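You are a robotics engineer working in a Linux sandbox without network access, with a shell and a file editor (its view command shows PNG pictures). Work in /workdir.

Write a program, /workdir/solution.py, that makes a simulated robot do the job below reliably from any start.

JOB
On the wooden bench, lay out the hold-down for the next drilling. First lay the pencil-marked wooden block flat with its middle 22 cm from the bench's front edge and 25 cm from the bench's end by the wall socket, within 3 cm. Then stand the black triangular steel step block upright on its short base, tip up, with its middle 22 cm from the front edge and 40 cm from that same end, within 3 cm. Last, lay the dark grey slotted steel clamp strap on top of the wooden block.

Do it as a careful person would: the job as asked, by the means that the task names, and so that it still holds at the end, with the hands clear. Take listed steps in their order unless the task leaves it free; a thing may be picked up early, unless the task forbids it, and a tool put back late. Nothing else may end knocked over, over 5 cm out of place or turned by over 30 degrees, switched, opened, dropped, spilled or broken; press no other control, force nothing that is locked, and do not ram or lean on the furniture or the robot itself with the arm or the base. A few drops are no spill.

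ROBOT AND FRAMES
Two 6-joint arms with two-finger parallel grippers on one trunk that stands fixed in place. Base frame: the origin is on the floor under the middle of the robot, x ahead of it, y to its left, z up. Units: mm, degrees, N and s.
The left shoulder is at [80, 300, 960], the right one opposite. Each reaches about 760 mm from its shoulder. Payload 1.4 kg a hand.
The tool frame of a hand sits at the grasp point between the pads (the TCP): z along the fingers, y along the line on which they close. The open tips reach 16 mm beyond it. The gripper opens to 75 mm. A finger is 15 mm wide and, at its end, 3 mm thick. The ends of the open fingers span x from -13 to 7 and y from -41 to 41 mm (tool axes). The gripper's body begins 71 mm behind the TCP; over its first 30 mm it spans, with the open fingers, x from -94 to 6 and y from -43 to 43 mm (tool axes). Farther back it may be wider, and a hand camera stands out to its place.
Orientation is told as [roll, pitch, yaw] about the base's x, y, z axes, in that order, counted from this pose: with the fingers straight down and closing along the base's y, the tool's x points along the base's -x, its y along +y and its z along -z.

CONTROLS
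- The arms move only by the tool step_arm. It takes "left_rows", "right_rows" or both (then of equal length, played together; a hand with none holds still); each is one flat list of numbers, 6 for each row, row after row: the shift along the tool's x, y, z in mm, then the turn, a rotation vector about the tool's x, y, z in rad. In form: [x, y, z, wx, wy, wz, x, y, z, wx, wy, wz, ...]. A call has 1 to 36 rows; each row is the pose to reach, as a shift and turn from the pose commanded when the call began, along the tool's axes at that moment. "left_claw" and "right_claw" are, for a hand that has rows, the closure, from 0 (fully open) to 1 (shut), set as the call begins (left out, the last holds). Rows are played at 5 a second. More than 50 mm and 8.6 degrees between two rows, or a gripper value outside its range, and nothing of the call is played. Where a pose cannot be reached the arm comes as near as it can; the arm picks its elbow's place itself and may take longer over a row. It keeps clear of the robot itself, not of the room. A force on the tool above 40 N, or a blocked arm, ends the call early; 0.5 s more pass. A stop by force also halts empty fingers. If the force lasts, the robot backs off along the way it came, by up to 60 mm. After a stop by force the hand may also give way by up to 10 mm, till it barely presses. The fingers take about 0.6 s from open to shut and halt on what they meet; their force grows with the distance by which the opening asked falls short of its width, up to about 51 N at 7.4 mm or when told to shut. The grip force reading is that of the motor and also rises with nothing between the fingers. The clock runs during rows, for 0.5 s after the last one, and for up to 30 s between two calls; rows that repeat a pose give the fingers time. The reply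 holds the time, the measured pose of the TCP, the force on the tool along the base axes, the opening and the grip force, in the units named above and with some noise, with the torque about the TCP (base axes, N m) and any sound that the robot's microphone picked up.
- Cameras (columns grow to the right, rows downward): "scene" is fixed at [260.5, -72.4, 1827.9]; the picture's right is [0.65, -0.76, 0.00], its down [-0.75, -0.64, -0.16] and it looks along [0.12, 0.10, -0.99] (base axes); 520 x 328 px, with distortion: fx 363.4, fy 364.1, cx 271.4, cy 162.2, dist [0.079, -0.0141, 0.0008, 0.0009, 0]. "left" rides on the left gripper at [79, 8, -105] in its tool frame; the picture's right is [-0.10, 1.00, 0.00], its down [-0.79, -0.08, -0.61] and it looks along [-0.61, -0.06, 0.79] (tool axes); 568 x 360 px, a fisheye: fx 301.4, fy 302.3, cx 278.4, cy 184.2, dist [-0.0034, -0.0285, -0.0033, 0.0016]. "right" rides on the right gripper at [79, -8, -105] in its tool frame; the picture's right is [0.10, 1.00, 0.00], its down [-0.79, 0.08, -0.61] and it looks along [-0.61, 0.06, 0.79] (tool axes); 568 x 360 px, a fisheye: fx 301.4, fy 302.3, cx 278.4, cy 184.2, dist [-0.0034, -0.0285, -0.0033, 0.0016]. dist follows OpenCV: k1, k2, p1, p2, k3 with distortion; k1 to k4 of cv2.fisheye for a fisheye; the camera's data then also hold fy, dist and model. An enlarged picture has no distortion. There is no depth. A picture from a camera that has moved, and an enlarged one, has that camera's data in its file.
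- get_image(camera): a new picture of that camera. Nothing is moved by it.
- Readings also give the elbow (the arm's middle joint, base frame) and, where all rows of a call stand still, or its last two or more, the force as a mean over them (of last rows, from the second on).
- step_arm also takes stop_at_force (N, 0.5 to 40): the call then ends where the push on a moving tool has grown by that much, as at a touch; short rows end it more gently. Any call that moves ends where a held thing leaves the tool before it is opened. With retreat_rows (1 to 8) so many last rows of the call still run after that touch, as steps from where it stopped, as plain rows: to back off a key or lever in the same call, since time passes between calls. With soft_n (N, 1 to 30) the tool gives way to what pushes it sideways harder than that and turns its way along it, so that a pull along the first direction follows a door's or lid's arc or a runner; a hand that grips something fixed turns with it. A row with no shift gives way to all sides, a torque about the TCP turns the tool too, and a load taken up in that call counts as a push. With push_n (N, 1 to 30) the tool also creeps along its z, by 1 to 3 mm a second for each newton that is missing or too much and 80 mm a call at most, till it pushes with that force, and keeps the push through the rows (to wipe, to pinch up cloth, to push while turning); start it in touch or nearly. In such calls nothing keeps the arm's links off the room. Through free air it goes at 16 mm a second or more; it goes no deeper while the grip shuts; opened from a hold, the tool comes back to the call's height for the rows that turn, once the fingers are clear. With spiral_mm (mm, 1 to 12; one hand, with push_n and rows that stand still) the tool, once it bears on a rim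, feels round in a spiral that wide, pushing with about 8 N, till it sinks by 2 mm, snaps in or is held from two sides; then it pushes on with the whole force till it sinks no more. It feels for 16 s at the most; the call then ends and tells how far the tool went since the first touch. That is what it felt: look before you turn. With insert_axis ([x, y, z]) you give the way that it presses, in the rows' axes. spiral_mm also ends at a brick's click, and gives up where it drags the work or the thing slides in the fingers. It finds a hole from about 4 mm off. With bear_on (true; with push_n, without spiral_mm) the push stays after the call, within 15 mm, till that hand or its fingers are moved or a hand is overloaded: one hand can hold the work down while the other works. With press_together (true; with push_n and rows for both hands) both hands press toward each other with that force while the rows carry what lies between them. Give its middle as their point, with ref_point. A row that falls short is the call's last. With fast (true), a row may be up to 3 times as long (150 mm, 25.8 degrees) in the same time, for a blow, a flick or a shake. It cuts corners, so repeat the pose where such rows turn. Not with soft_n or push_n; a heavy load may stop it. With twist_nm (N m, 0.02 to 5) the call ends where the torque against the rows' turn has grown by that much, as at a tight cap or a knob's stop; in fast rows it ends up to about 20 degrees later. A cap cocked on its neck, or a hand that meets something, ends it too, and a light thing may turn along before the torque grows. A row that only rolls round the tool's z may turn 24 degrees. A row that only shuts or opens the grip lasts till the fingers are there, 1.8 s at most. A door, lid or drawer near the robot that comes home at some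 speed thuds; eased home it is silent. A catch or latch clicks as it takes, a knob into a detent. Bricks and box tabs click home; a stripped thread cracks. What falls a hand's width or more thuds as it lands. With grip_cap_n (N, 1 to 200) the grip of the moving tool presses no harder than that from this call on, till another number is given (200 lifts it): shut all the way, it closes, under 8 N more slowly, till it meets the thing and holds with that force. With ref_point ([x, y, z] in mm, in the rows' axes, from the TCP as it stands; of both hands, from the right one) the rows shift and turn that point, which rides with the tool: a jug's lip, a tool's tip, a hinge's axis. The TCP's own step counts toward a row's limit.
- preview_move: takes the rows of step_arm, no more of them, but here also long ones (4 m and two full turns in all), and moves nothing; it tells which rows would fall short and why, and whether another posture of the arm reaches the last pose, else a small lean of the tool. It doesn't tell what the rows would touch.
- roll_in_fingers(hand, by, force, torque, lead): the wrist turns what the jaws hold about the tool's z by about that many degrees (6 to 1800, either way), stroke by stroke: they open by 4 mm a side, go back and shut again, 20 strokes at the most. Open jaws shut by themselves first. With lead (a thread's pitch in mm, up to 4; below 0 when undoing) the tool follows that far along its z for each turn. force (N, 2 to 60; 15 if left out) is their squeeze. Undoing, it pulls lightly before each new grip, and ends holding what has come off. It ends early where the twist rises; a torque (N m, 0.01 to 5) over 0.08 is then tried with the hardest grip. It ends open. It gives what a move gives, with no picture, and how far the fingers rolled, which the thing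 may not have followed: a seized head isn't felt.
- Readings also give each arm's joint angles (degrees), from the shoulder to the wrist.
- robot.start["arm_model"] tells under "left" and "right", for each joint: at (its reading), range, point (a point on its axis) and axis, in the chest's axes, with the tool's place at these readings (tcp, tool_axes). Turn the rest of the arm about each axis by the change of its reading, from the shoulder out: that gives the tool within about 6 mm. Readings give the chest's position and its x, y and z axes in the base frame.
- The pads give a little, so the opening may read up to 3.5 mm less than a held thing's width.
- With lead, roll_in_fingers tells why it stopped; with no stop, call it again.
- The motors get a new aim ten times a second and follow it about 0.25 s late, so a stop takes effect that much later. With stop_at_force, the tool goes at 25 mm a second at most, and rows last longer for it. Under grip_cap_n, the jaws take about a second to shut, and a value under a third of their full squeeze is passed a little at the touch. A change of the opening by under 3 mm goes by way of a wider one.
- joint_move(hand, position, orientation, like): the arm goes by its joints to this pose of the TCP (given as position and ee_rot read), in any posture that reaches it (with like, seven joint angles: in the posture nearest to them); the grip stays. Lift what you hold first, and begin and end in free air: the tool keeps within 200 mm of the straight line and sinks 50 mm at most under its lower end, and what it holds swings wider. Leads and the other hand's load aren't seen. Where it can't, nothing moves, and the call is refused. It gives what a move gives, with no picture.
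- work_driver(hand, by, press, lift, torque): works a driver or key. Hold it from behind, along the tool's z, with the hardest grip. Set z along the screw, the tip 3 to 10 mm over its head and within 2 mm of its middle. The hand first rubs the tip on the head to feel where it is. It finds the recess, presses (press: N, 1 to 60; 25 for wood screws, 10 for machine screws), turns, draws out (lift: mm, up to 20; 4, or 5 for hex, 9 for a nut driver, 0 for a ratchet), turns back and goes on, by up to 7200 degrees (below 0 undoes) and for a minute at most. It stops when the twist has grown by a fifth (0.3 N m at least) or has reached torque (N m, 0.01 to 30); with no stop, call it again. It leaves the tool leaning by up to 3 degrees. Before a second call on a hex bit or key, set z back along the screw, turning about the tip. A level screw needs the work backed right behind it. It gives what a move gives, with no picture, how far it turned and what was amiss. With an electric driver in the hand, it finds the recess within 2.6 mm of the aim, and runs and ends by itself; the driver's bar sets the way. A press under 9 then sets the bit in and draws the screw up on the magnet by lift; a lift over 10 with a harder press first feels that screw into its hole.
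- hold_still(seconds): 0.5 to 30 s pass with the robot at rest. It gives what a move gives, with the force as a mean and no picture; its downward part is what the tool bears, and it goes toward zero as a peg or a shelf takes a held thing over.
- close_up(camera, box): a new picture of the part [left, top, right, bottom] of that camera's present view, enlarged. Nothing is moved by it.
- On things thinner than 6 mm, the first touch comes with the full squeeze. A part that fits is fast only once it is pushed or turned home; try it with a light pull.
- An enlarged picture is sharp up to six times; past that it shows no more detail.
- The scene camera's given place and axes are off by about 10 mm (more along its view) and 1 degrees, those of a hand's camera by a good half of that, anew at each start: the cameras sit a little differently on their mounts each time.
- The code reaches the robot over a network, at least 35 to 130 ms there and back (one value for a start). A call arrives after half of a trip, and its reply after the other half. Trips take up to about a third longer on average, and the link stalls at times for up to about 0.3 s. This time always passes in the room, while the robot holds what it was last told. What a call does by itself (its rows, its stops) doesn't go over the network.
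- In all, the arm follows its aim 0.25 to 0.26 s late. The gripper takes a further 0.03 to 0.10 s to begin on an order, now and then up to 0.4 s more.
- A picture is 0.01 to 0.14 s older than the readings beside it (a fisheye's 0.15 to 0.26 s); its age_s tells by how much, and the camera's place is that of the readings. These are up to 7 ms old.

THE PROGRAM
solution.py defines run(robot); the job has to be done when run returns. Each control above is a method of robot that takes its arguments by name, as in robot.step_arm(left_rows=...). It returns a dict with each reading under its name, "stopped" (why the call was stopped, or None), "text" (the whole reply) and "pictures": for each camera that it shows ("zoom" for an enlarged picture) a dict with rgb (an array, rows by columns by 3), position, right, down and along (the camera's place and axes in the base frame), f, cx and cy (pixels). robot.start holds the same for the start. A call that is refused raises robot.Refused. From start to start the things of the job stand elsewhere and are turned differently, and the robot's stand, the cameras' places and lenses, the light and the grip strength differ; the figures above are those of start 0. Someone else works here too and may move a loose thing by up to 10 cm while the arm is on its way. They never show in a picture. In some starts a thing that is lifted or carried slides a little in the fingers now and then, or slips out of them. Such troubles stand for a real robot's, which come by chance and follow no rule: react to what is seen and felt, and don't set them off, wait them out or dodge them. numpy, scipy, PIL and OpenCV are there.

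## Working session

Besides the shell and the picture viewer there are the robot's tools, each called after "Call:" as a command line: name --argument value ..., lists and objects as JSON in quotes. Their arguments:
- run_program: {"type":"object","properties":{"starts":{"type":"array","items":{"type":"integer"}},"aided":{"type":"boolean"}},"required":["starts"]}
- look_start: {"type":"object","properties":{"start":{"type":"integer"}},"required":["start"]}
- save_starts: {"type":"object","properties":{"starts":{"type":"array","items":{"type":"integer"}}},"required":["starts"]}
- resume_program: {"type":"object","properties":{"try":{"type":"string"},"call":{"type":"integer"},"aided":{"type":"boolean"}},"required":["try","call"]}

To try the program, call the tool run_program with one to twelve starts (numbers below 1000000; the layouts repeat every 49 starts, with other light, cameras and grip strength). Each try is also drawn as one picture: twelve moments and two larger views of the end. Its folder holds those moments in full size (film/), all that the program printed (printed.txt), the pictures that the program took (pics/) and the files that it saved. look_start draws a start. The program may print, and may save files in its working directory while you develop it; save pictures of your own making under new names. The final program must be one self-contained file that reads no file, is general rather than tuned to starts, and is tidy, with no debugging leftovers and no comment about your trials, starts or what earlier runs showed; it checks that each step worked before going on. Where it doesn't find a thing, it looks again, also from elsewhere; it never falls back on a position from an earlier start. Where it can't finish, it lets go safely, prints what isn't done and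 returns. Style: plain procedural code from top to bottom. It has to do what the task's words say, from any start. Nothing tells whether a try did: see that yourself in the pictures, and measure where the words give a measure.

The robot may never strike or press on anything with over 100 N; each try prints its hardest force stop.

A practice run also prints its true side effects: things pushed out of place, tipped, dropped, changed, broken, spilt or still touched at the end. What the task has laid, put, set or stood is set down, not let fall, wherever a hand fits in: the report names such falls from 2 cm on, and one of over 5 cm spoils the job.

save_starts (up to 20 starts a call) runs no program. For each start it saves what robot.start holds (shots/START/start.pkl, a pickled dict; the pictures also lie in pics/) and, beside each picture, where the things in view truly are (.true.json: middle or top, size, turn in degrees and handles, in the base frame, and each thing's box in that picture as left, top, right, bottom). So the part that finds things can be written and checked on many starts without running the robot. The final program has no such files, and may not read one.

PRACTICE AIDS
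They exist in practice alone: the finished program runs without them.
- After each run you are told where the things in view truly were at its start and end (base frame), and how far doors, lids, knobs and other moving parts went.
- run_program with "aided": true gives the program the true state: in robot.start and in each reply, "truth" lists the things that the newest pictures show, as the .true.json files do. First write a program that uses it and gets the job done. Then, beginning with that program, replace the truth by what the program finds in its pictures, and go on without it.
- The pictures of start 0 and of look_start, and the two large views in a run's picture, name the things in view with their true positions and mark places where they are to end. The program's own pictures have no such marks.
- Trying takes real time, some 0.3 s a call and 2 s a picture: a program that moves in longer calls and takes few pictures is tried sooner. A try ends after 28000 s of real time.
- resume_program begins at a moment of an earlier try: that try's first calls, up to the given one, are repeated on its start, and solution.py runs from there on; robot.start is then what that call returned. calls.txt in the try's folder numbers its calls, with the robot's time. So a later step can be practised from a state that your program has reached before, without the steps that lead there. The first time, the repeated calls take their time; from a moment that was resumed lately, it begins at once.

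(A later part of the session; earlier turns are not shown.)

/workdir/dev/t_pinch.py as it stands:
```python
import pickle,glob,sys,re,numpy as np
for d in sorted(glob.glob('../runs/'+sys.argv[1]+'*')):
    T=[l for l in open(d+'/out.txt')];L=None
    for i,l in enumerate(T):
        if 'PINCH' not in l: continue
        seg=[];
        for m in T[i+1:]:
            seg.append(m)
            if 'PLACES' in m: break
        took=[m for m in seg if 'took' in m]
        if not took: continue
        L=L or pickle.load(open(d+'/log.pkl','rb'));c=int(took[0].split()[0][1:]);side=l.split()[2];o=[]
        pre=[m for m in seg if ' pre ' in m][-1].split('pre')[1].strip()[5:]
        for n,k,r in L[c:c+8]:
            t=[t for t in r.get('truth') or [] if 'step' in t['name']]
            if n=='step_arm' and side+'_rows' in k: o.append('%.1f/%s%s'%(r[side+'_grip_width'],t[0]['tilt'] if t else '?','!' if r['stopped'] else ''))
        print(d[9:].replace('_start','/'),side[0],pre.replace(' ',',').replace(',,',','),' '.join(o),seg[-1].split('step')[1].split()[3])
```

```bash
cd /workdir/dev; sed -n 420,800p sol.py
```

```text
        span = length(np.cross(end - start, ray))
        count = int(span / spacing) + 1
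        points = start + (end - start) * ((np.arange(count) + 0.5) / count)[:, None]
        across = unit(np.cross(end - start, ray)) * reach
        if darker is None:
            pairs = [(points, points + 1.5 * across), (points, points - 1.5 * across)]
        else:
            across *= np.sign(across @ darker)
            pairs = [(points + across, points - across)]
        for darker_points, brighter_points in pairs:
            dark.append(darker_points)
            bright.append(brighter_points)
            weights.append(weight * span / count / length(points - own_eye, axis=1))
    return np.vstack(dark), np.vstack(bright), np.concatenate(weights)


def contrast_image(view, name, sigma):
    """The picture in grey, scaled so that a clear edge of the thing is a step of 1.

    Steel is darker and less warm than the bench. From afar, the wooden block's top is brighter
    than its rim; from near by, in the hand's shadow, the whole block is less yellow than the bench.
    """
    rgb = blur(view["rgb"], max(sigma, 0.6))
    if name != WOOD:
        return woodiness(rgb) / 0.25
    if is_far(view["pose"][:3, 3]):
        return brightness(rgb) / 0.1
    return np.log((rgb[..., 1] + 4) / (rgb[..., 2] + 4)) / 0.03


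def edge_match(view, light, pose, pairs):
    """How well the picture shows the thing's edges at the pose (up to 1)."""
    dark, bright, weights = pairs
    pixels = project(view, apply(pose, np.vstack([dark, bright])))
    values = map_coordinates(light, pixels.T[::-1], order=1, mode="nearest").reshape(2, -1)
    usable = weights * shows(view, pixels, 0).reshape(2, -1).all(0)
    contrast = np.tanh(values[1] - values[0])
    return usable @ contrast / max(usable.sum(), 0.5 * weights.sum())


def fit_pose(view, name, pose_of, steps, loath=0.0):
    """Fit the numbers that pose_of turns into a pose; gives the match and that pose.

    The numbers start at 0, and loath tells how loath they are to leave it.
    """
    eye, values = view["pose"][:3, 3], np.zeros(len(steps))
    pixel = length(pose_of(values)[:3, 3] - eye) / view["f"]
    for reach in (3.0, 1.3):
        reach = max(reach, 1.2 * pixel)
        light = contrast_image(view, name, 0.4 * reach / pixel)
        pairs = probes(name, pose_of(values), eye, reach, 3)
        simplex = values + np.vstack([np.zeros(len(steps)), np.diag(steps)]) * reach / 3
        values = minimize(lambda v: loath * v @ v - edge_match(view, light, pose_of(v), pairs),
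                          values, method="Nelder-Mead",
                          options={"initial_simplex": simplex, "xatol": 0.05, "fatol": 1e-3}).x
    return edge_match(view, light, pose_of(values), pairs), pose_of(values)


def fit_resting(view, name, pose, loath=0.0):
    """Fit place and turn of a thing that rests at about the pose."""
    return fit_pose(view, name, lambda v: nudged(pose, np.r_[v[:2], 0, 0, 0, v[2]]),
                    (3, 3, 3), loath)


def scan(view, bench, name, rest, middle, half, floor, spacing):
    """Match the thing at every turn and place within half (x, y) of the middle.

    Gives the best poses, each at a place of its own.
    """
    eye, level = view["pose"][:3, 3], resting(name, rest, 0, 0, 0, floor)[2, 3]
    inner, margin = (np.asarray(half) / spacing).astype(int), int(130 / spacing)
    grid = plane_grid(middle - (inner + margin) * spacing, 2 * (inner + margin) + 1, spacing, level)
    pixel = length(np.r_[middle, level] - eye) / view["f"]
    light = resample(contrast_image(view, name, 0.5 * spacing / pixel), project(view, grid))
    rows, columns = 2 * inner + 1
    best, best_yaw = np.full((rows, columns), -1.0), np.zeros((rows, columns))
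    for yaw in range(0, 360, 4):
        pose = resting(name, rest, *middle, yaw, floor)
        dark, bright, weights = probes(name, pose, eye, 1.4 * spacing, 10)
        cells = [np.clip(np.rint((onto_plane(eye, apply(pose, points), level) - middle) / spacing)
                         + margin, 0, 2 * margin).astype(int) for points in (dark, bright)]
        total = np.zeros((rows, columns), np.float32)
        for (i, j), (k, m), weight in zip(*cells, np.float32(weights / weights.sum())):
            total += weight * np.clip(light[k:k + rows, m:m + columns]
                                      - light[i:i + rows, j:j + columns], -1, 1)
        best_yaw[total > best] = yaw
        best = np.maximum(best, total)
    depth, along = on_bench(bench, grid[margin:-margin, margin:-margin])
    peaks = np.argwhere((best == cv2.dilate(best, np.ones((int(30 / spacing),) * 2)))
                        & (depth > -10) & (depth < WORK_DEPTH) & (along > -10))
    peaks = sorted(peaks, key=lambda peak: -best[tuple(peak)])[:8]
    return [resting(name, rest, *(middle + (peak - inner) * spacing), best_yaw[tuple(peak)], floor)
            for peak in peaks]


def mass_point(name, pose):
    return apply(pose, SHAPES[name].mass[None])[..., 0, :]


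def underside(name, pose):
    return apply(pose, SHAPES[name].corners)[..., 2].min(-1)


def room_on_wood(wood, strap):
    """How far the strap's centre of mass lies inside the rim of the block's top."""
    x, y, _ = apply(inverse(wood), mass_point(STRAP, strap)[None])[0]
    return min(75 - abs(x), 25 - abs(y))


def gap(points, places):
    """The least distance from each set of points to the things (below 0: inside one)."""
    least = np.full(points.shape[:-2], np.inf)
    for name, pose in places.items():
        faces = (SHAPES[name].faces @ inverse(pose)).astype(np.float32)
        distance = points.astype(np.float32) @ faces[:, :3].T + faces[:, 3]
        least = np.minimum(least, distance.max(-1).min(-1))
    return least


def all_but(places, *names):
    return {name: pose for name, pose in places.items() if name not in names}


# ---------------------------------------------------------------- where a hand truly is

# The outline of an open finger as the hand's camera sees it (tool frame), around the metal.
FINGER_OUTLINE = np.array([(6.5, 60, -46), (6.5, 44.5, -12), (6.5, 40, 16), (6.5, 37.5, 16),
                           (-4, 37.5, 16), (-39, 37.5, -32)])


def fit_mount(view, mount):
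    """The camera's pose in the tool frame, shifted till the open fingers fit; and the match."""
    dark, bright = [], []
    for side in (1, -1):
        outline = FINGER_OUTLINE * (1, side, 1)
        for start, end in zip(outline, outline[1:]):
            count = int(4 + length(end - start) / 5)
            points = start + (end - start) * ((np.arange(count) + 0.5) / count)[:, None]
            across = side * unit(np.cross(end - start, start - mount[:3, 3]))
            dark.append(points + across)
            bright.append(points - across)
    dark, bright = np.vstack(dark), np.vstack(bright)
    best = np.zeros(3)
    for spacing, count in ((2.5, 8), (1.0, 3), (0.3, 4)):
        widen = (bright - dark) * max(spacing - 1, 0) / 2
        steps = spacing * np.arange(-count, count + 1)
        shifts = best + np.stack(np.meshgrid(steps, steps, steps), -1).reshape(-1, 1, 3)
        light = brightness(blur(view["rgb"], max(spacing, 0.7)))
        inner, outer = (resample(light, project(dict(view, pose=mount), points - shifts))
                        for points in (dark - widen, bright + widen))
        match = np.tanh((outer - inner) / 0.5).mean(1)
        best = shifts[match.argmax(), 0]
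    return match.max(), shift(*best) @ mount


def without(view, outlines):
    """The view with what lies within each set of pixels marked as not seen."""
    seen = view.get("seen", np.ones(view["rgb"].shape[:2], bool)).astype(np.uint8)
    for pixels in outlines:
        cv2.fillConvexPoly(seen, cv2.convexHull(pixels.astype(np.int32)), 0)
    return dict(view, seen=seen > 0)


def without_things(view, places, margin=6):
    return without(view, [project(view, apply(pose, SHAPES[name].outline
                                              + margin * np.sign(SHAPES[name].outline)))
                          for name, pose in places.items()])


def without_fingers(view, mount, opening):
    finger = np.vstack([finger_points(opening - 3), finger_points(opening + 3) + (0, 0, 2)])
    return without(view, [project(dict(view, pose=mount), finger * (1, side, 1))
                          for side in (1, -1)])


def without_floor(view, bench):
    """The view of a hand's camera with what lies beside the bench top marked as not seen."""
    corners = np.array([(3, 3), (3, 1400), (640, 1400), (640, 3), (3, 3)])
    rim = bench_point(bench, *np.vstack(np.linspace(corners[:-1], corners[1:], 200, axis=1)).T)
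    pixels = project(view, np.c_[rim, np.full(len(rim), TOP)]).astype(np.int32)
    return dict(view, seen=cv2.fillPoly(np.uint8(0 * view["seen"]), [pixels], 1) & view["seen"] > 0)


def grain(rgb, seen):
    """The fine pattern of the bare wood, evened out, and where there is bare wood."""
    score = woodiness(blur(rgb, 1.5))
    bare = seen & (score > np.percentile(score[seen], 75) - 0.7)
    bare = cv2.erode(bare.astype(np.float32), np.ones((5, 5)))
    light = np.log(rgb @ np.float32([0, 0.3, 0.7]) + 8)

    def mean(image, sigma):
        return blur(image * bare, sigma) / (blur(bare, sigma) + 1e-3)

    fine = (mean(light, 1) - mean(light, 4)) * bare
    strength = np.sqrt(mean(fine ** 2, 6))
    return fine / (strength + 0.5 * strength.sum() / (bare.sum() + 1) + 1e-4), bare


def matched_patches(map_grain, view, half, search, stride):
    """Rows of (x, y) of a patch of bench by the view's pose and (x, y) of it in the top view."""
    grid = plane_grid(MAP_CORNER, MAP_SHAPE)
    rays = grid - view["pose"][:3, 3]
    pixels = project(view, grid)
    sharp = (rays ** 2).sum(-1) < 3 * view["f"] * (view["pose"][2, 3] - TOP)
    seen = shows(view, pixels, 2) & sharp & (unit(rays) @ view["pose"][:3, 2] > 0.45)
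    if not seen.any():
        return np.zeros((0, 4))
    pattern, bare = grain(resample(blur(view["rgb"], 0.7), pixels), seen)
    padded, size = np.pad(map_grain, search), 2 * half + 1
    cover = cv2.blur(bare, (size, size))[half:-half:stride, half:-half:stride]
    matches = []
    for i, j in stride * np.argwhere(cover > 0.8):
        score = cv2.matchTemplate(padded[i:i + size + 2 * search, j:j + size + 2 * search],
                                  pattern[i:i + size, j:j + size], cv2.TM_CCORR_NORMED)
        a, b = np.unravel_index(score.argmax(), score.shape)
        if 0 < min(a, b) and max(a, b) < 2 * search:
            fine = [0.5 * (s[0] - s[2]) / (s[0] + s[2] - 2 * s[1] - 1e-9)
                    for s in (score[a - 1:a + 2, b], score[a, b - 1:b + 2])]
            here = MAP_CORNER + (i + half, j + half)
            matches.append(np.r_[here, here + (a - search, b - search) + fine])
    return np.array(matches).reshape(-1, 4)


def locate_camera(map_grain, view):
    """The true pose of a hand's camera, from the grain in its picture; None if it fits nowhere."""
    guess = pose = view["pose"]
    for half, search, stride, slack in ((20, 55, 12, 3), (16, 12, 10, 2), (14, 4, 10, 1.5)):
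        matches = matched_patches(map_grain, dict(view, pose=pose), half, search, stride)
        if len(matches) < 15:
            return None
        _, agree = cv2.findHomography(matches[:, :2], matches[:, 2:], cv2.RANSAC, slack,
                                      maxIters=20000, confidence=0.999)
        good = matches[agree.ravel() > 0]
        own = apply(inverse(pose), np.c_[good[:, :2], np.full(len(good), TOP)])

        def misses(change):
            trial = nudged(guess, change)
            return np.r_[(onto_plane(trial[:3, 3], apply(trial, own)) - good[:, 2:]).ravel(),
                         change / (20, 20, 10, 4, 4, 4)]

        fit = least_squares(misses, difference(pose, guess), loss="soft_l1")
        pose = nudged(guess, fit.x)
    fitting = (length(fit.fun[:-6].reshape(-1, 2), axis=1) < slack).sum()
    return pose if fitting >= max(25, 0.4 * len(matches)) else None


# ---------------------------------------------------------------- moving the arms

PARKED = np.array([66.0, -14.0, 93.0, 91.5, 0.0, 0.0])      # left arm; out of the scene's way
CLEAR = TOP + 110                                # an empty hand travels above this


def pose_read(reply, side):
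    roll, pitch, yaw = reply[side + "_ee_rot"]
    return (shift(*reply[side + "_position"]) @ turn("z", yaw) @ turn("y", pitch)
            @ turn("x", roll) @ turn("y", 180))


def new_hand(start, side):
    pose = pose_read(start, side)
    joints = joints_for(side, pose)
    return SimpleNamespace(
        side=side, read=pose, width=start[side + "_grip_width"],
        commanded=pose, command_known=False,     # the pose that the next rows are counted from
        aim=joints, trend=np.zeros(6), bias=np.zeros(6),
        load=0.0, load_point=np.zeros(3), holds=None,
        mount=None, mount_match=-1.0, sightings=[], errors=np.zeros(12))


def skew(errors):
    """The shift and turn from the robot's base frame to the frame of the top view."""
    return nudged(shift(500, 0, TOP), errors[:6]) @ shift(-500, 0, -TOP)


def true_pose(side, joints, errors):
    return skew(errors) @ tool_at(side, joints + errors[6:])


def believed(hand):
    return true_pose(hand.side, joints_for(hand.side, hand.read), hand.errors)


def joints_to(hand, poses):
    """The joint readings at which the hand truly has these poses."""
    return joints_for(hand.side, inverse(skew(hand.errors)) @ poses) - hand.errors[6:]


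def note(job, reply):
    for hand in job.hands.values():
        hand.read, hand.width = pose_read(reply, hand.side), reply[hand.side + "_grip_width"]
    return reply


def play(job, hand, path, load=None, opening=None, **options):
    """Send joint angles, one set a row, with allowance for friction and for the sag under a
    load, which changes evenly on the way to the one given."""
    loads = np.linspace(hand.load, hand.load if load is None else load, len(path) + 1)[1:]
    sag = -np.degrees(levers(hand.side, path, hand.load_point) * loads[:, None] / STIFFNESS)
    if opening is not None:
        options[hand.side + "_claw"] = 1 - opening / OPEN
    commands = [hand.commanded]
    for joints, sunk in zip(path, sag):
        hand.trend = np.clip(hand.trend + (joints - hand.aim) / 0.15, -1, 1)
        hand.aim = joints
        command = tool_at(hand.side, joints - sunk + hand.trend * STICKING + hand.bias)
        rows_needed = length(difference(command, commands[-1]).reshape(2, 3), axis=1) / (48, 8)
        commands += between(commands[-1], command, 1 + int(rows_needed.max()))
    hand.load = loads[-1]
    for first in range(1, len(commands), 36):
        steps = inverse(hand.commanded) @ np.array(commands[first:first + 36])
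        rows = np.c_[steps[:, :3, 3], Rotation.from_matrix(steps[:, :3, :3]).as_rotvec()]
        reply = note(job, job.robot.step_arm(**{hand.side + "_rows": rows.ravel().tolist()},
                                             **options))
        hand.commanded = hand.commanded @ steps[-1]
        if reply["stopped"]:
            restart_from_reading(hand)
            raise Trouble(reply["stopped"])


def restart_from_reading(hand):
    hand.commanded, hand.command_known = hand.read, False
    hand.aim, hand.bias, hand.load = joints_for(hand.side, hand.read), np.zeros(6), 0.0


def follow(job, hand, path, speed, **options):
    """Go along a path of joint angles, easing in and out; speed is the top one, in mm a row."""
    path = np.vstack([hand.aim, path])
    tools = tool_at(hand.side, path)
    steps = inverse(tools[:-1]) @ tools[1:]
    angles = np.degrees(Rotation.from_matrix(steps[:, :3, :3]).magnitude())
    way = np.r_[0, np.cumsum(np.maximum(length(steps[:, :3, 3], axis=1), 6 * angles) + 1e-6)]
    count = int(way[-1] / speed * np.pi / 2) + 2
    stops = way[-1] * (1 - np.cos(np.pi * np.arange(1, count + 1) / count)) / 2
    play(job, hand, np.array([np.interp(stops, way, joint) for joint in path.T]).T, **options)


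def glide(job, hand, pose, speed, **options):
    """Go straight to a true pose that is near."""
    poses = between(true_pose(hand.side, hand.aim, hand.errors), pose, 10)
    follow(job, hand, joints_to(hand, np.array(poses)), speed, **options)


def off_aim(hand):
    """The shift from where the hand should be to where it is."""
    return hand.read[:3, 3] - tool_at(hand.side, hand.aim)[:3, 3]


def settle(job, hand, within):
    """Take out what the soft joints have left of the way."""
    for _ in range(4):
        if length(off_aim(hand)) < within:
            return
        missing = hand.aim - joints_for(hand.side, hand.read)
        hand.trend = np.where(abs(missing) > 0.12, np.sign(missing), hand.trend)
        hand.bias = np.clip(hand.bias + 0.7 * missing, -4, 4)
        play(job, hand, np.array([hand.aim] * 2))


def set_opening(job, hand, opening, **options):
    play(job, hand, np.array([hand.aim] * 5), opening=opening, **options)


def raised(hand, path):
    """The joint angles with the shoulder lifted so far that the hand is clear of everything."""
    path = path.copy()
    for _ in range(3):
        points = apply(true_pose(hand.side, path, hand.errors), hand_points())
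        reach = length(points[..., :2] - shoulder(hand.side)[:2], axis=-1)
        path[:, 1] -= np.degrees(np.maximum((CLEAR - points[..., 2]) / np.maximum(reach, 250), 0)).max(1)
    return path


def travel(job, hand, joints):
    """Take the empty hand up, across and down to the joint angles."""
    start, end = raised(hand, np.array([hand.aim, joints]))
    hand.bias = np.zeros(6)
    follow(job, hand, np.vstack([np.linspace(hand.aim, start, 5),
                                 raised(hand, np.linspace(start, end, 30)),
                                 np.linspace(end, joints, 5)]), 36)
    if length(off_aim(hand)) > 25 and hand.command_known:
        restart_from_reading(hand)
```

```bash
cd /workdir/dev; sed -n 800,1180p sol.py
```

```text
        restart_from_reading(hand)
        raise Trouble(f"the {hand.side} hand did not get to its place")


def park(job, hand):
    joints = PARKED * (SIDE[hand.side], 1, 1, 1, 1, 1)
    if abs(hand.aim - joints).max() > 1:
        travel(job, hand, joints)
    if not hand.command_known:
        pose = tool_at(hand.side, joints)
        angles = Rotation.from_matrix((pose @ turn("y", 180))[:3, :3]).as_euler("xyz", degrees=True)
        note(job, job.robot.joint_move(hand=hand.side, position=pose[:3, 3].tolist(),
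                                       orientation=angles.tolist()))
        hand.commanded, hand.command_known = pose, True


def leave_start(job, hand):
    """The fingers may start right in front of the bench's rim: back off before going up."""
    glide(job, hand, shift(-25, 0, 0) @ hand.read, 20, opening=OPEN)
    glide(job, hand, shift(-15, 0, 1010 - hand.read[2, 3]) @ hand.read, 30)
    park(job, hand)


# ---------------------------------------------------------------- looking

FOUND = {WOOD: 0.62, STEP: 0.75, STRAP: 0.72}    # the least match that counts as the thing
FOUND_NEAR = {WOOD: 0.43, STEP: 0.55, STRAP: 0.62}      # the same where it was seen just before


def scene_close_ups(job):
    """Enlarged pictures of the scene camera that cover what the arms can reach."""
    area = (plane_grid((300, -440), (24, 42), 20) if not job.end_found
            else apply(job.bench, plane_grid((-20, -720), (20, 39), 20, 0)))
    pixels = project(job.scene, area).reshape(-1, 2)
    size = np.array(job.scene["rgb"].shape[1::-1])
    views = []
    for tile in np.ndindex(3, 3):
        low = np.rint(size * 0.323 * tile).astype(int)
        high = np.minimum(low + np.rint(size * 0.354).astype(int), size)
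        if ((pixels > low) & (pixels < high)).all(1).sum() > 4:
            reply = job.robot.close_up(camera="scene", box=low.tolist() + high.tolist())
            views.append(as_view(reply["pictures"]["zoom"]))
    return views


def joined(job, views):
    return top_view([dict(view, pose=shift(0, 0, job.scene_lift) @ view["pose"]) for view in views])


def scale_error(top, wood):
    """How much higher the scene camera is than it is said to be, by the block's known size."""
    ray = top["pose"][:3, 3] - wood[:3, 3]
    _, fitted = fit_pose(top, WOOD, lambda v: nudged(wood, np.r_[np.r_[v[:2], 0] + ray * v[3] / 100,
                                                                 0, 0, v[2]]),
                         (2, 2, 1, 2))
    return float(np.clip(wood[2, 3] - fitted[2, 3], -35, 35))


def glance(job, hand):
    """A picture of the hand's camera, with the pose that the camera is believed to have."""
    note(job, job.robot.hold_still(seconds=0.5))
    view = as_view(job.robot.get_image(camera=hand.side)["pictures"][hand.side])
    if hand.width > OPEN - 1:
        match, mount = fit_mount(view, inverse(hand.read) @ view["pose"])
        if match > hand.mount_match:
            hand.mount_match, hand.mount = match, mount
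    return dict(without_fingers(view, hand.mount, hand.width), pose=believed(hand) @ hand.mount)


def look(job, hand):
    """A picture of the empty hand's camera with its true pose, and whether the grain in it
    confirmed that pose. Each such sighting improves what is known of the arm's errors."""
    view = glance(job, hand)
    camera = locate_camera(job.grain, without_things(view, job.places))
    if camera is None:
        return view, False
    hand.sightings.append((joints_for(hand.side, hand.read), camera))

    def misses(errors):
        each = np.array([difference(seen @ inverse(hand.mount), true_pose(hand.side, joints, errors))
                         for joints, seen in hand.sightings]) / (3, 3, 3, 0.5, 0.5, 0.5)
        each[-1] *= 5
        return np.r_[each.ravel(), errors / (20, 20, 4, 1, 1, 1, 1, 1, 1, 2.5, 2.5, 2.5)]

    hand.errors = least_squares(misses, hand.errors).x
    return dict(view, pose=camera), True


def look_over(job, hand, point):
    """Look at the bench round a point, from above and as near as the arm reaches."""
    azimuth = heading(point - shoulder(hand.side)[:2])
    for back in range(60, 400, 20):
        place = point - back * turn("z", azimuth)[:2, 0]
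        joints = joints_to(hand, aimed((*place, TOP + 150), azimuth, 25))
        if joint_room(joints) > 4:
            travel(job, hand, joints)
            return look(job, hand)
    raise Trouble("a part of the bench is out of the hands' sight")


def nearest_hand(job, point):
    return min(job.hands.values(), key=lambda hand: length(point[:2] - shoulder(hand.side)[:2]))


def view_for(job, view, name):
    """The view without the parts that would mislead a fit of this thing."""
    if name == WOOD and not is_far(view["pose"][:3, 3]):
        view = without_floor(view, job.bench)
    return without_things(view, all_but(job.places, WOOD, STEP, name), 3)


def best_fit(job, view, name, guesses):
    """The best match and pose from the guesses; the strap is also tried end for end."""
    view = view_for(job, view, name)
    match, pose = max((fit_resting(view, name, guess) for guess in guesses),
                      key=lambda fit: fit[0], default=(-1, None))
    if name == STRAP and match > 0.5:
        floor = TOP + 18 * (WOOD in job.places and room_on_wood(job.places[WOOD], pose) > 0)
        ray = pose[:3, 3] - view["pose"][:3, 3]
        pose = shift(*ray * (floor - underside(name, pose)) / ray[2]) @ pose
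        match, pose = max((fit_resting(view, name, nudged(pose, (0, 0, 0, 0, 0, yaw)))
                           for yaw in (0, 180)), key=lambda fit: fit[0])
    return match, pose


def find_in(job, view, name, expected, middle, half):
    """Note the thing's pose, or that it is not to be seen: look first where it is expected,
    which counts in favour of a match, and then within half (x, y) of the middle."""
    best, found = FOUND[name], None
    if expected is not None:
        guesses = [shift(x, y, 0) @ expected for x, y in ((0, 0), (7, 0), (-7, 0), (0, 7), (0, -7))]
        match, pose = best_fit(job, view, name, guesses)
        if match + 0.1 > best and length(pose[:3, 3] - expected[:3, 3]) < 25:
            best, found = match + 0.1, pose
    for rest in SHAPES[name].rests:
        if best > FOUND[name] + 0.15:
            break
        guesses = scan(view, job.bench, name, rest, np.asarray(middle), half, TOP, 2.5)
        match, pose = best_fit(job, view, name, guesses)
        match -= 0.04 * (rest is not FLAT)
        if match > best:
            best, found = match, pose
    job.places.pop(name, None)
    if found is not None:
        job.places[name] = found


def find_things(job, top):
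    for name in (STRAP, WOOD, STEP):
        find_in(job, top, name, job.places.get(name), (520, -30), (290, 460))


def find_with_hands(job, name, expected):
    """Look for a thing from close by: first where it is expected, then all over."""
    points = [bench_point(job.bench, depth, along)
              for along in (100, 280, 460, 640) for depth in (90, 240)]
    if expected is not None:
        points = sorted(points + [expected[:2, 3]], key=lambda p: length(p - expected[:2, 3]))
    for point in points:
        hand = nearest_hand(job, point)
        park(job, job.hands["left" if hand.side == "right" else "right"])
        view, _ = look_over(job, hand, point)
        find_in(job, view, name, expected, point, (130, 130))
        if name in job.places:
            break
    park(job, hand)


def map_bench(job):
    """Make the top view and find the bench, the things and the free wood in it."""
    job.end_found = False
    views = scene_close_ups(job)
    for first in (True, False):
        top = joined(job, views)
        job.bench, job.end_found = find_bench(top)
        find_things(job, top)
        if first and WOOD in job.places:
            job.scene_lift += scale_error(top, job.places[WOOD])
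    top = without_things(top, job.places)
    depth, _ = on_bench(job.bench, plane_grid(MAP_CORNER, MAP_SHAPE))
    job.grain, bare = grain(top["rgb"], top["seen"] & (depth > 3))
    taken = ~without_things(dict(top, seen=np.ones(MAP_SHAPE, bool)), job.places, 20)["seen"]
    job.free_radius = cv2.distanceTransform(np.uint8((bare > 0) | taken), cv2.DIST_L2, 3)


def get_bearings(job):
    """Find the bench, and let each hand find out where it truly is over it."""
    map_bench(job)
    for hand in job.hands.values():
        _, abreast = on_bench(job.bench, shoulder(hand.side))
        for inward in (150, 50, 250, -50, 350):
            along = max(abreast + SIDE[hand.side] * inward, 270 - inward)
            view, confirmed = look_over(job, hand, bench_point(job.bench, 130, along))
            if confirmed and not job.end_found:
                bench = find_corner(without_things(view, job.places), job.bench, along + 100, 450)
                if bench is not None:
                    job.bench, job.end_found = bench, True
            if confirmed and job.end_found:
                break
        park(job, hand)
        if not job.end_found:
            raise Trouble("the bench's end is not to be seen")
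    job.has_bearings = True


def survey(job):
    """Find all three things anew; the hands are out of the way."""
    expected = dict(job.places)
    if job.has_bearings:
        find_things(job, joined(job, scene_close_ups(job)))
    else:
        get_bearings(job)
    for name in SHAPES:
        if name not in job.places or name == job.doubted and job.troubles > 1:
            find_with_hands(job, name, expected.get(name))


# ---------------------------------------------------------------- planning

SHORT_OF_GOAL = (0, 6, 12, 17)                   # how far a thing may be put short of its goal
RELAY_COST = 7.0


def is_upright(pose):
    return pose[2, 0] > 0.95


def grip_width(name, pose):
    """The thing's narrower level axis, along which the fingers close, and its size there."""
    sizes = np.where(abs(pose[2, :3]) < 0.3, np.ptp(SHAPES[name].corners, axis=0), np.inf)
    return pose[:3, sizes.argmin()], sizes.min()


def combinations(*choices):
    return (values.ravel() for values in np.meshgrid(*choices))


def tip_depth(tilt):
    """How far the fingertips reach below the TCP."""
    return 16 * np.cos(np.radians(tilt)) + 6.5 * abs(np.sin(np.radians(tilt)))


def as_grips(name, pose, tools, costs, opening):
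    """From tool poses about a level frame under the thing's centre of mass, and from either end
    of it: those that keep off bench and thing, in the thing's own frame, and their costs."""
    above = apply(tools, hand_points()[len(finger_points(OPEN)) * 2:])[..., 2].min(-1)
    costs = np.tile(np.where(above > 8, costs + np.maximum(22 - above, 0) ** 2 / 60, np.inf), 2)
    level = (shift(*mass_point(name, pose)[:2], underside(name, pose))
             @ turn("z", heading(grip_width(name, pose)[0]) + np.array([[90], [-90]])))
    grips = (inverse(pose) @ level @ tools).reshape(-1, 4, 4)
    thing = {name: np.eye(4)}
    usable = (np.isfinite(costs) & (gap(apply(grips, hand_points(opening)), thing) > 5)
              & (gap(apply(grips, np.linspace((0, -30, 10), (0, 30, 10), 13)), thing) < -3))
    return grips[usable], costs[usable], opening


def grips_on(name, pose):
    """Grips that hold the thing by its flat sides, their costs, and the opening to come with."""
    if name == STEP and is_upright(pose):
        back, tilt, height = combinations((2, 10), np.arange(-30, 61, 5), (48, 56))
        costs = (back / 10) ** 2 + (height - 48) / 16
    else:
        back, tilt = combinations(np.arange(5, {WOOD: 66, STRAP: 51, STEP: 21}[name], 7.5), np.arange(-35, 51, 5))
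        height = 3 + tip_depth(tilt)
        costs = ((back - 5) / (35 if name == WOOD else 14)) ** 2
    tools = aimed((np.where(tilt < 0, back, -back), 0, height), 0, tilt)
    return as_grips(name, pose, tools, costs + ((tilt - 25) / 40) ** 2,
                    min(OPEN, grip_width(name, pose)[1] + 30))


def slanting_grips(name, pose):
    """Shallow grips at a slant to the thing, which are good enough to drag it."""
    back, tilt, slant = combinations(np.arange(-10, 51, 10), np.arange(20, 56, 4), np.arange(-50, 51, 10))
    tools = shift(-back, 0, 0) @ turn("z", slant) @ aimed((-6, 0, 8 + tip_depth(tilt)), 0, tilt)
    return as_grips(name, pose, tools, (back / 25) ** 2 + (slant / 20) ** 2, OPEN)


def on_wood(name, pose):
    return name == STRAP and underside(name, pose) > TOP + 9


def obstacles(job, name, pose):
    """The things that a hand must keep off while it holds this one at the pose."""
    return all_but(job.places, name, WOOD if on_wood(name, pose) else None)


def tool_costs(hand, tools, opening, others):
    """Costs of tool poses: high near the joints' limits or other things, endless beyond."""
    room = joint_room(joints_to(hand, tools))
    costs = np.where(room > 2, np.maximum(10 - room, 0) ** 2 / 16, np.inf)
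    near = np.zeros(room.shape, bool)
    for pose in others.values():
        near |= length(tools[..., :2, 3] - pose[:2, 3], axis=-1) < 260
    near = np.argwhere(near & (room > 2))
    for first in range(0, len(near), 2000):
        batch = tuple(near[first:first + 2000].T)
        free = gap(apply(tools[batch], hand_points(opening)), others)
        costs[batch] += np.where(free > 4, np.maximum(20 - free, 0) ** 2 / 60, np.inf)
    return costs


def spun(pose, place, yaw):
    """The resting thing, turned by yaw and with its middle over the place."""
    return (shift(place[..., 0], place[..., 1], 0) @ turn("z", yaw)
            @ shift(-pose[0, 3], -pose[1, 3], 0) @ pose)


def crowding(name, poses, others):
    free = gap(apply(poses, SHAPES[name].outline), others)
    return np.where(free > 10, np.maximum(35 - free, 0) ** 2 / 150, np.inf)


def goal_poses(job, name, pose):
    """The poses at which the thing counts as put in its place, and their costs."""
    if name == STRAP:
        wood = job.places[WOOD]
        along, off = combinations(np.arange(-24, 25, 8), np.arange(0, 360, 5))
        places = (wood @ shift(along, 0, 0))[:, :2, 3]
        poses = spun(pose, places, heading(wood[:3, 0]) - heading(pose[:3, 0]) + off)
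        poses = shift(0, 0, TOP + 18 - underside(name, pose)) @ poses
        costs = (along / 14) ** 2 + (wrapped(2 * off) / 2 / 8) ** 2
        return poses, costs + crowding(name, poses, obstacles(job, name, poses[0]))
    goal = bench_point(job.bench, *GOALS[name])
    short, toward, yaw = combinations(SHORT_OF_GOAL, (120, 150, 180, 210, 240), np.arange(0, 360, 6))
    poses = spun(pose, goal + short[:, None] * turn("z", toward)[:, :2, 0], yaw)
    costs = (short / 6) ** 2 + crowding(name, poses, all_but(job.places, name))
    if name == WOOD:
        # Pointing between the shoulders, the block takes the strap lengthwise from either hand.
        costs += (wrapped(2 * (heading(poses[:, :3, 0]) - heading(goal - (60, 0)) - 10)) / 50) ** 2
    once = (short > 0) | (toward == 180)
    return poses[once], costs[once]


def spare_poses(job, name, pose):
    """Poses on free parts of the bench where the thing can wait, and their costs."""
    depth, along, yaw = combinations(np.arange(80, 201, 40), np.arange(80, 601, 40), np.arange(0, 360, 15))
    poses = spun(shift(0, 0, TOP - underside(name, pose)) @ pose,
                 bench_point(job.bench, depth, along), yaw)
    outline = apply(poses, SHAPES[name].outline)
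    cells = np.moveaxis(outline[..., :2] - MAP_CORNER, -1, 0)
    costs = (length(poses[:, :2, 3] - pose[:2, 3], axis=1) / 150
             + crowding(name, poses, all_but(job.places, name))
             + 6 * (map_coordinates(job.free_radius, cells, order=0).min(1) < 8))
    for other in all_but(GOALS, name):
        nearest = length(outline[..., :2] - bench_point(job.bench, *GOALS[other]), axis=-1).min(1)
        costs += np.maximum(100 - nearest, 0) / 5 * (not in_place(job, other))
    moved = length(outline - apply(pose, SHAPES[name].outline), axis=-1).max(1) > 45
    return poses[moved & (costs < 20)], costs[moved & (costs < 20)]


def onward_costs(job, name, pose, spares):
    """What it costs to take the thing from each spare pose to its goal in one go."""
    grips, grip_costs, opening = grips_on(name, pose)
    goals, goal_costs = goal_poses(job, name, pose)
    others, best = all_but(job.places, name), np.full(len(spares), np.inf)
    for hand in job.hands.values():
        placing = tool_costs(hand, goals[:, None] @ grips, opening, obstacles(job, name, goals[0]))
        ending = grip_costs + (placing + goal_costs[:, None]).min(0)
        good = np.argsort(ending)[:40]
        best = np.minimum(best, (tool_costs(hand, spares[:, None] @ grips[good], opening, others)
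                                 + ending[good]).min(1))
    return best


def carry_path(job, hand, name, start, end, grip, opening, lifted):
    """The thing's poses on a low way from over the start to over the end, or None."""
    others, part = all_but(job.places, name), np.linspace(0, 1, 25)
    way = end[:2, 3] - start[:2, 3]
    yaw = heading((end @ inverse(start))[:3, 0])
    floors = [underside(name, start), underside(name, end)]
    points = np.vstack([SHAPES[name].outline, apply(grip, hand_points(opening))])
    for height in (max(floors) + 20, TOP + 44) if lifted else (TOP,):
        for bow in (0, 50, -50, 100, -100, 150, -150):
            places = (start[:2, 3] + part[:, None] * way
                      + bow * np.sin(np.pi * part)[:, None] * unit(way[::-1] * (-1, 1)))
            poses = shift(0, 0, height - floors[0]) @ spun(start, places, yaw * part)
            depth, along = on_bench(job.bench, places)
            free = gap(apply(poses, points), others)
            if (joint_room(joints_to(hand, poses @ grip)).min() > 0.5
                    and free.min() >= min(14, free[0] - 1, free[-1] - 1)
                    and depth.min() >= min(40, depth[0]) and along.min() >= min(40, along[0])
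```

```bash
cd /workdir/dev; sed -n 1180,1540p sol.py
```

```text
                    and depth.min() >= min(40, depth[0]) and along.min() >= min(40, along[0])
                    and depth.max() <= max(260, depth[0])):
                return poses
    return None


def over_tool(tool, back, up):
    """The tool pose drawn back along the bench, away from where it points, and lifted."""
    way = -back * unit(tool[..., :3, 2] * (1, 1, 0)) + (0, 0, up)
    return shift(*np.moveaxis(way, -1, 0)) @ tool


def best_move(job, name, start, grips, grip_costs, targets, target_costs, opening, lifted):
    """The cheapest way to carry the thing to one of the targets, or None.

    grip_costs holds, for each hand, the cost of taking the thing with each grip.
    """
    others, sides, totals = obstacles(job, name, targets[0]), list(job.hands), []
    best = np.argsort(target_costs)[:700]
    targets, target_costs = targets[best], target_costs[best]
    for side in sides:
        good = np.isfinite(grip_costs[side])
        total = np.full((len(targets), len(grips)), np.inf)
        total[:, good] = (tool_costs(job.hands[side], targets[:, None] @ grips[good], opening, others)
                          + grip_costs[side][good] + target_costs[:, None])
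        totals.append(total)
    totals = np.array(totals)
    for index in np.argsort(totals, None)[:300]:
        side, target, grip = np.unravel_index(index, totals.shape)
        if not np.isfinite(totals[side, target, grip]):
            break
        hand = job.hands[sides[side]]
        path = carry_path(job, hand, name, start, targets[target], grips[grip], opening, lifted)
        if path is not None:
            return SimpleNamespace(name=name, hand=hand, grip=grips[grip], path=path,
                                   end=targets[target], opening=opening, lifted=lifted,
                                   cost=totals[side, target, grip], pinch=None)
    return None


def taking_costs(job, name, tools, opening):
    """For each hand, what it costs to come down to each tool pose."""
    others = obstacles(job, name, job.places[name])
    return {side: np.maximum(*(tool_costs(hand, poses, opening, others)
                               for poses in (tools, over_tool(tools, 15, 45))))
            for side, hand in job.hands.items()}


def plan_carry(job, name, targets, target_costs, lifted=True):
    pose = job.places[name]
    if not lifted and is_upright(pose):
        return None
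    grips, costs, opening = (grips_on if lifted else slanting_grips)(name, pose)
    costs += job.troubles * np.random.default_rng(job.troubles).random(len(costs))   # try another
    costs = {side: costs + taking
             for side, taking in taking_costs(job, name, pose @ grips, opening).items()}
    return best_move(job, name, pose, grips, costs, targets, target_costs, opening, lifted)


def plan_relay(job, name, later, lifted=True):
    """To a spare place from which the thing can go to its goal once the bench is as in later."""
    pose = job.places[name]
    spares, costs = spare_poses(job, name, pose)
    costs += RELAY_COST + onward_costs(later, name, pose, spares)
    return plan_carry(job, name, spares, costs, lifted)


def plan_to_goal(job, name):
    """Straight to the goal, or to a spare place from which that goes much better."""
    direct = plan_carry(job, name, *goal_poses(job, name, job.places[name]))
    if direct and (direct.cost < RELAY_COST + 2 or job.moves[name] > 1):
        return direct
    return min(filter(None, (direct, plan_relay(job, name, job))), key=lambda move: move.cost,
               default=None)


def imagined(job, places):
    return SimpleNamespace(**dict(vars(job), places=places))


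def tipped_up(pose, parts):
    """The lying step block's poses as it tips up about the lower edge of its base."""
    base = apply(pose, SHAPES[STEP].corners[SHAPES[STEP].corners[:, 0] < 0])
    hinge = base[base[:, 2] < base[:, 2].min() + 3].mean(0)
    axis = unit(np.cross(pose[:3, 0], (0, 0, 1)))
    angle = np.degrees(np.arccos(pose[2, 0]))
    return np.array([nudged(shift(*hinge), np.r_[0, 0, 0, axis * angle * part]) @ shift(*-hinge) @ pose
                     for part in parts])


PINCH, FINGERTIP = np.array([[26.5, -19.3, 0.0]]), np.array([1.0, 0.0, 14.0])
PINCH_OPENING = 55.0


def stood_up(pose):
    """Where the lying step block comes to stand: two thirds of the way up, it swings in under
    the fingers."""
    leaning, upright = tipped_up(pose, (2 / 3, 1))
    x, y, _ = (apply(leaning, PINCH) - apply(upright, PINCH))[0]
    return shift(x, y, 0) @ upright


def pinches(pose):
    """Ways to pinch the lying step block near its tip and raise that till the block stands:
    rows of tool poses in the block's own frame, and their costs."""
    own = apply(inverse(pose), np.minimum(apply(pose, PINCH), (np.inf, np.inf, TOP + 9)))
    tips = apply(tipped_up(pose, np.linspace(0, 2 / 3, 7)), own)[:, 0]
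    rise = apply(stood_up(pose), own)[0, 2] + 3 - tips[-1, 2]
    tips = np.vstack([tips, tips[-1] + (0, 0, rise)])
    if abs(pose[2, 2]) > 0.7:
        # On its side, it swivels only between the very fingertips, best if the hand leans back.
        slant, first, last = combinations((2, 7), 45, (62, 55, 48))
        pointing, costs = 180 - slant * np.sign(pose[2, 2]), (slant - 2) / 5 + (62 - last) / 5
    else:
        pointing, first = combinations((0, 180), np.arange(0, 46, 9))
        last, costs = first, ((first - 25) / 30) ** 2
    tilts = first[:, None] + (last - first)[:, None] * np.interp(range(8), (1, 6), (0, 1))
    tools = aimed(tips.T, heading(pose[:3, 0]) + pointing[:, None], tilts)
    return inverse(pose) @ tools @ shift(*-FINGERTIP), costs


def standing_up_costs(job, poses):
    """For each pose that the lying block may be moved to: what each pinch costs each hand."""
    pose, others = job.places[STEP], all_but(job.places, STEP)
    paths, costs = pinches(pose)
    tools = poses[:, None, None] @ paths[:, (0, 3, 7)]
    stood = poses @ inverse(pose) @ stood_up(pose)
    depth, along = on_bench(job.bench, stood[:, :3, 3])
    at_goal = length(stood[:, :2, 3] - bench_point(job.bench, *GOALS[STEP]), axis=1) < 12
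    onward = np.where(at_goal, 0, onward_costs(job, STEP, stood_up(pose), stood) / 4)
    onward += np.where((depth > 35) & (depth < 300) & (along > 35), crowding(STEP, stood, others), np.inf)
    return np.stack([
        costs + onward[:, None] + tool_costs(hand, tools, PINCH_OPENING, others).max(2)
        + tool_costs(hand, over_tool(tools[:, :, 0], 15, 45), PINCH_OPENING, others)
        for hand in job.hands.values()], 1)


def plan_standing_up(job):
    """Stand the step block up where it lies, or first take it to where that can be done."""
    pose = job.places[STEP]
    costs = standing_up_costs(job, pose[None])[0]
    if np.isfinite(costs.min()):
        side, choice = np.unravel_index(costs.argmin(), costs.shape)
        return SimpleNamespace(name=STEP, hand=list(job.hands.values())[side],
                               pinch=pinches(pose)[0][choice], cost=costs.min())
    spares, costs = spare_poses(job, STEP, pose)
    costs += standing_up_costs(job, spares).min((1, 2))
    return plan_carry(job, STEP, spares, costs) or plan_carry(job, STEP, spares, costs, lifted=False)


# ---------------------------------------------------------------- handling the things

def confirm_place(job, view, name):
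    """The thing's pose; it must still be where it was. After some troubles the hands have
    looked for it too, and a weaker match will do."""
    match, pose = fit_resting(view_for(job, view, name), name, job.places[name], loath=0.001)
    if (match < FOUND_NEAR[name] * (0.75 if name == job.doubted and job.troubles > 2 else 1)
            or length(pose[:3, 3] - job.places[name][:3, 3]) > 13):
        job.doubted = name
        raise Trouble(f"the {name} is no longer where it was")
    return pose


def look_before_taking(job, hand, name, tool):
    for back, up, less_tilt in ((50, 75, 8), (50, 75, 0), (25, 70, 0), (15, 50, 0)):
        joints = joints_to(hand, over_tool(tool, back, up) @ turn("y", less_tilt))
        if joint_room(joints) > 2:
            break
    travel(job, hand, joints)
    job.places[name] = confirm_place(job, look(job, hand)[0], name)


def take(job, hand, name, tool, opening, widths, force=200):
    """Come down to the tool pose and shut the fingers; the opening must end between widths."""
    glide(job, hand, over_tool(tool, 15, 45), 20, opening=opening)
    glide(job, hand, over_tool(tool, 0, 25), 12)
    settle(job, hand, 3)
    confirm_place(job, glance(job, hand), name)
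    glide(job, hand, tool, 8)
    if length(off_aim(hand)) > 9:
        raise Trouble(f"the fingers met something on the way to the {name}")
    settle(job, hand, 2)
    set_opening(job, hand, 0, grip_cap_n=force)
    if not widths[0] < hand.width < widths[1]:
        raise Trouble(f"the fingers did not get hold of the {name}")
    hand.holds = name


def check_hold(hand, least):
    if hand.width < least:
        name, hand.holds = hand.holds, None
        raise Trouble(f"the {name} slipped out of the fingers")


def rest_on_bench(job, hand, tool):
    """Let the bench take the held thing's weight, and go down from the tool pose till it does."""
    hand.bias = np.zeros(6)
    for depth in range(8, 130, 8):
        glide(job, hand, shift(0, 0, -depth) @ tool, 4, load=0.0)
        if off_aim(hand)[2] > 5:
            break
    hand.holds = None


def let_go(job, hand, opening):
    """Open, and draw the hand up and back."""
    set_opening(job, hand, opening, grip_cap_n=200)
    hand.load = 0.0
    tool = believed(hand)
    glide(job, hand, over_tool(tool, 10, 30), 10)
    restart_from_reading(hand)                   # in opening, the robot may have eased its aim
    glide(job, hand, over_tool(tool, 35, 70), 20, opening=OPEN)


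def carry(job, move):
    hand, name = move.hand, move.name
    look_before_taking(job, hand, name, job.places[name] @ move.grip)
    _, width = grip_width(name, job.places[name])
    take(job, hand, name, job.places[name] @ move.grip, move.opening,
         (12 if name == STEP else width - 9, width + 4 if move.lifted else OPEN - 5))
    least_width = min(width, hand.width) - 8
    hand.load_point = mass_point(name, inverse(move.grip))
    if move.lifted:
        glide(job, hand, move.path[0] @ move.grip, 8, load=SHAPES[name].weight)
        settle(job, hand, 5)
        check_hold(hand, least_width)
    job.places[name] = move.end
    follow(job, hand, joints_to(hand, move.path @ move.grip), 18)
    if move.lifted:
        settle(job, hand, 3)
        glide(job, hand, shift(0, 0, 4) @ move.end @ move.grip, 6)
    check_hold(hand, least_width)
    rest_on_bench(job, hand, move.end @ move.grip)
    let_go(job, hand, move.opening)


def stand_up(job, move):
    """Pinch the step block near its tip and raise that; its base stays on the bench."""
    hand = move.hand
    look_before_taking(job, hand, STEP, job.places[STEP] @ move.pinch[0])
    take(job, hand, STEP, job.places[STEP] @ move.pinch[0], PINCH_OPENING, (12, 30), force=13)
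    # Ease the grip and go on by a stair's depth, so that the fingertip sits well in a stair.
    tools = job.places[STEP] @ shift(-4.5, 0, 0) @ move.pinch
    set_opening(job, hand, hand.width + 2)
    glide(job, hand, tools[0], 2)
    set_opening(job, hand, 0)
    hand.load_point = FINGERTIP
    follow(job, hand, joints_to(hand, tools[:3]), 7, load=4.0)
    job.places[STEP] = stood_up(job.places[STEP])
    follow(job, hand, joints_to(hand, tools[3:-1]), 10)
    glide(job, hand, tools[-1], 6, load=5.0)
    if off_aim(hand)[2] < -1:                    # it still leans: pull harder
        glide(job, hand, shift(0, 0, 3) @ tools[-1], 3, load=6.5)
    check_hold(hand, 7)
    rest_on_bench(job, hand, tools[-1])
    let_go(job, hand, PINCH_OPENING)


def withdraw(job):
    """Put down what a hand still holds, open it and take it out of the way."""
    note(job, job.robot.hold_still(seconds=1))
    for hand in job.hands.values():
        if hand.holds and hand.width > 3:
            rest_on_bench(job, hand, believed(hand))
        hand.holds = None
        if hand.width < OPEN - 3 or believed(hand)[2, 3] < TOP + 60:
            let_go(job, hand, min(OPEN, max(hand.width + 30, 55)))
        park(job, hand)


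# ---------------------------------------------------------------- the job

def in_place(job, name):
    if name not in job.places:
        return False
    pose = job.places[name]
    if name == STRAP:
        return WOOD in job.places and room_on_wood(job.places[WOOD], pose) > 12
    return (length(pose[:2, 3] - bench_point(job.bench, *GOALS[name])) < 23
            and (name == WOOD or is_upright(pose)))


def plan_aside(job, name):
    spares, costs = spare_poses(job, name, job.places[name])
    return plan_carry(job, name, spares, costs) or plan_carry(job, name, spares, costs, lifted=False)


def plan_stage(job, name):
    """The move that brings the thing a stage nearer to its goal, or None."""
    if name == STEP and not is_upright(job.places[name]):
        return plan_standing_up(job)
    return plan_to_goal(job, name) or plan_relay(job, name, job, lifted=False)


def next_move(job, name):
    """The next move for the thing, or one that makes way for it, or None."""
    if name not in job.places:
        raise Trouble(f"the {name} is not to be found")
    strap = job.places.get(STRAP)
    if name == WOOD and strap is not None and on_wood(STRAP, strap):
        return plan_aside(job, STRAP)
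    if name == STEP and strap is not None and not job.moves[STRAP] and not in_place(job, STRAP):
        stood = resting(STEP, UPRIGHT, *bench_point(job.bench, *GOALS[STEP]), heading(job.bench[:3, 1]))
        later = imagined(job, {**job.places, STEP: stood})
        if not plan_to_goal(later, STRAP):       # fetch it while there is room to do so
            move = plan_relay(job, STRAP, later) or plan_relay(job, STRAP, later, lifted=False)
            if move:
                return move
    move = plan_stage(job, name)
    loose = [other for other in all_but(job.places, name) if not in_place(job, other)]
    for gone in [[other] for other in loose] + [loose] * (len(loose) > 1):
        if not move and plan_stage(imagined(job, all_but(job.places, *gone)), name):
            move = plan_aside(job, min(gone, key=job.moves.get))
    return move


def work_on(job, name):
    move = next_move(job, name)
    if not move:
        raise Trouble(f"the arms have no way to bring the {name} to its place")
    (carry if move.pinch is None else stand_up)(job, move)
    job.moves[move.name] += 1


def not_done(job):
    return [name for name in (WOOD, STEP, STRAP) if not in_place(job, name)]


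def attempt(job, step, *arguments):
    """Do a step; where it does not work, say so and count that."""
    try:
        step(job, *arguments)
    except (Trouble, job.robot.Refused) as trouble:
        print("Trouble:", trouble)
        job.troubles += 1
        return False
    return True


def run(robot):
    job = SimpleNamespace(
        robot=robot, hands={side: new_hand(robot.start, side) for side in SIDE},
        scene=as_view(robot.start["pictures"]["scene"]), scene_lift=0.0,
        bench=None, end_found=False, has_bearings=False, grain=None, free_radius=None,
        places={}, moves=dict.fromkeys(SHAPES, 0), troubles=0, doubted=None)
    for hand in job.hands.values():
        attempt(job, leave_start, hand)
    for rounds_left in range(24, -1, -1):
        ready = attempt(job, withdraw) and attempt(job, survey)
        if ready and not not_done(job):
            print("Done: the block, the step block and the strap are in their places.")
            return
        if job.troubles > 5 or not rounds_left:
            break
        if ready and attempt(job, work_on, not_done(job)[0]):
            job.troubles, job.doubted = 0, None
    attempt(job, withdraw)
    print("Not done, or not seen to be in its place:", ", ".join(not_done(job) or SHAPES))
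```

```bash
cd /workdir/dev; python t_pinch.py 024; for d in ../runs/024*; do echo $d; grep -h Trouble $d/printed.txt | cut -c1-140; done; awk 'length>100{print FILENAME": "FNR": "length}' parts/*.py
```

```text
24/22 l [,2.5,0.3,-0.2] 19.6/90 23.1/90 22.3/90 22.2/90 22.1/80 22.1/38 22.0/22 22.1/3 r2
24/24 l [,0.9,2.3,-0.1] 22.1/90 24.0/90 24.0/90 22.3/90 22.2/77 22.1/22 22.2/1 22.1/14 r2
24/31 l [,1.8,1.1,-0.4] 19.5/90 21.4/90 21.7/90 19.8/90 19.5/80 19.5/31 19.5/3 19.5/0 r2
24/36 l [,2.4,-0.5,-0.2] 19.5/90 21.7/90 21.7/90 19.8/90 19.5/80 19.5/40 19.2/17 19.5/13 r2
24/38 l [,0.9,0.8,-0.,] 19.5/90 21.3/90 21.3/90 19.8/90 19.5/77 19.5/31 19.5/6 19.5/0 r2
24/39 l [1.1,2.5,0.1] 22.1/90 24.3/90 24.3/90 22.4/90 22.1/76 22.1/28 22.1/1 22.1/0 r2
24/40 l [2.8,0.6,0.3] 19.4/90 22.3/90 22.0/90 19.8/90 19.4/76 19.4/26 19.4/11 19.4/8 r2
24/41 l [2.1,1.1,0.1] 19.5/90 21.5/90 21.8/90 19.8/90 19.5/76 19.5/33 19.5/18 19.5/14 r2
24/43 l [,2.9,-0.4,0.2] 19.6/90 21.6/90 21.6/90 19.7/90 19.5/78 19.5/30 19.5/2 19.5/3 r2
24/44 l [,0.5,1.1,-0.,] 22.0/90 24.0/90 24.0/90 22.3/90 22.1/83 22.1/26 22.1/5 22.1/10 r2
24/46 l [,2.4,-0.3,0.1] 22.1/90 24.0/90 24.0/90 22.1/90 22.1/80 22.1/32 22.1/7 22.1/0 r2
24/47 l [1.1,1.1,0.1] 19.4/90 20.9/90 20.9/90 19.8/90 19.4/76 19.4/38 19.4/14 19.4/11 r2
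../runs/024_start22
../runs/024_start24
../runs/024_start31
../runs/024_start36
../runs/024_start38
../runs/024_start39
../runs/024_start40
../runs/024_start41
../runs/024_start43
../runs/024_start44
../runs/024_start46
../runs/024_start47
parts/30_things.py: 69: 101
parts/40_move.py: 123: 105
parts/50_look.py: 57: 101
parts/60_plan.py: 46: 114
parts/60_plan.py: 56: 106
parts/60_plan.py: 107: 101
parts/60_plan.py: 119: 107
parts/60_plan.py: 187: 102
parts/60_plan.py: 250: 103
parts/60_plan.py: 294: 106
parts/60_plan.py: 311: 101
parts/70_job.py: 135: 101
parts/70_job.py: 153: 104
```

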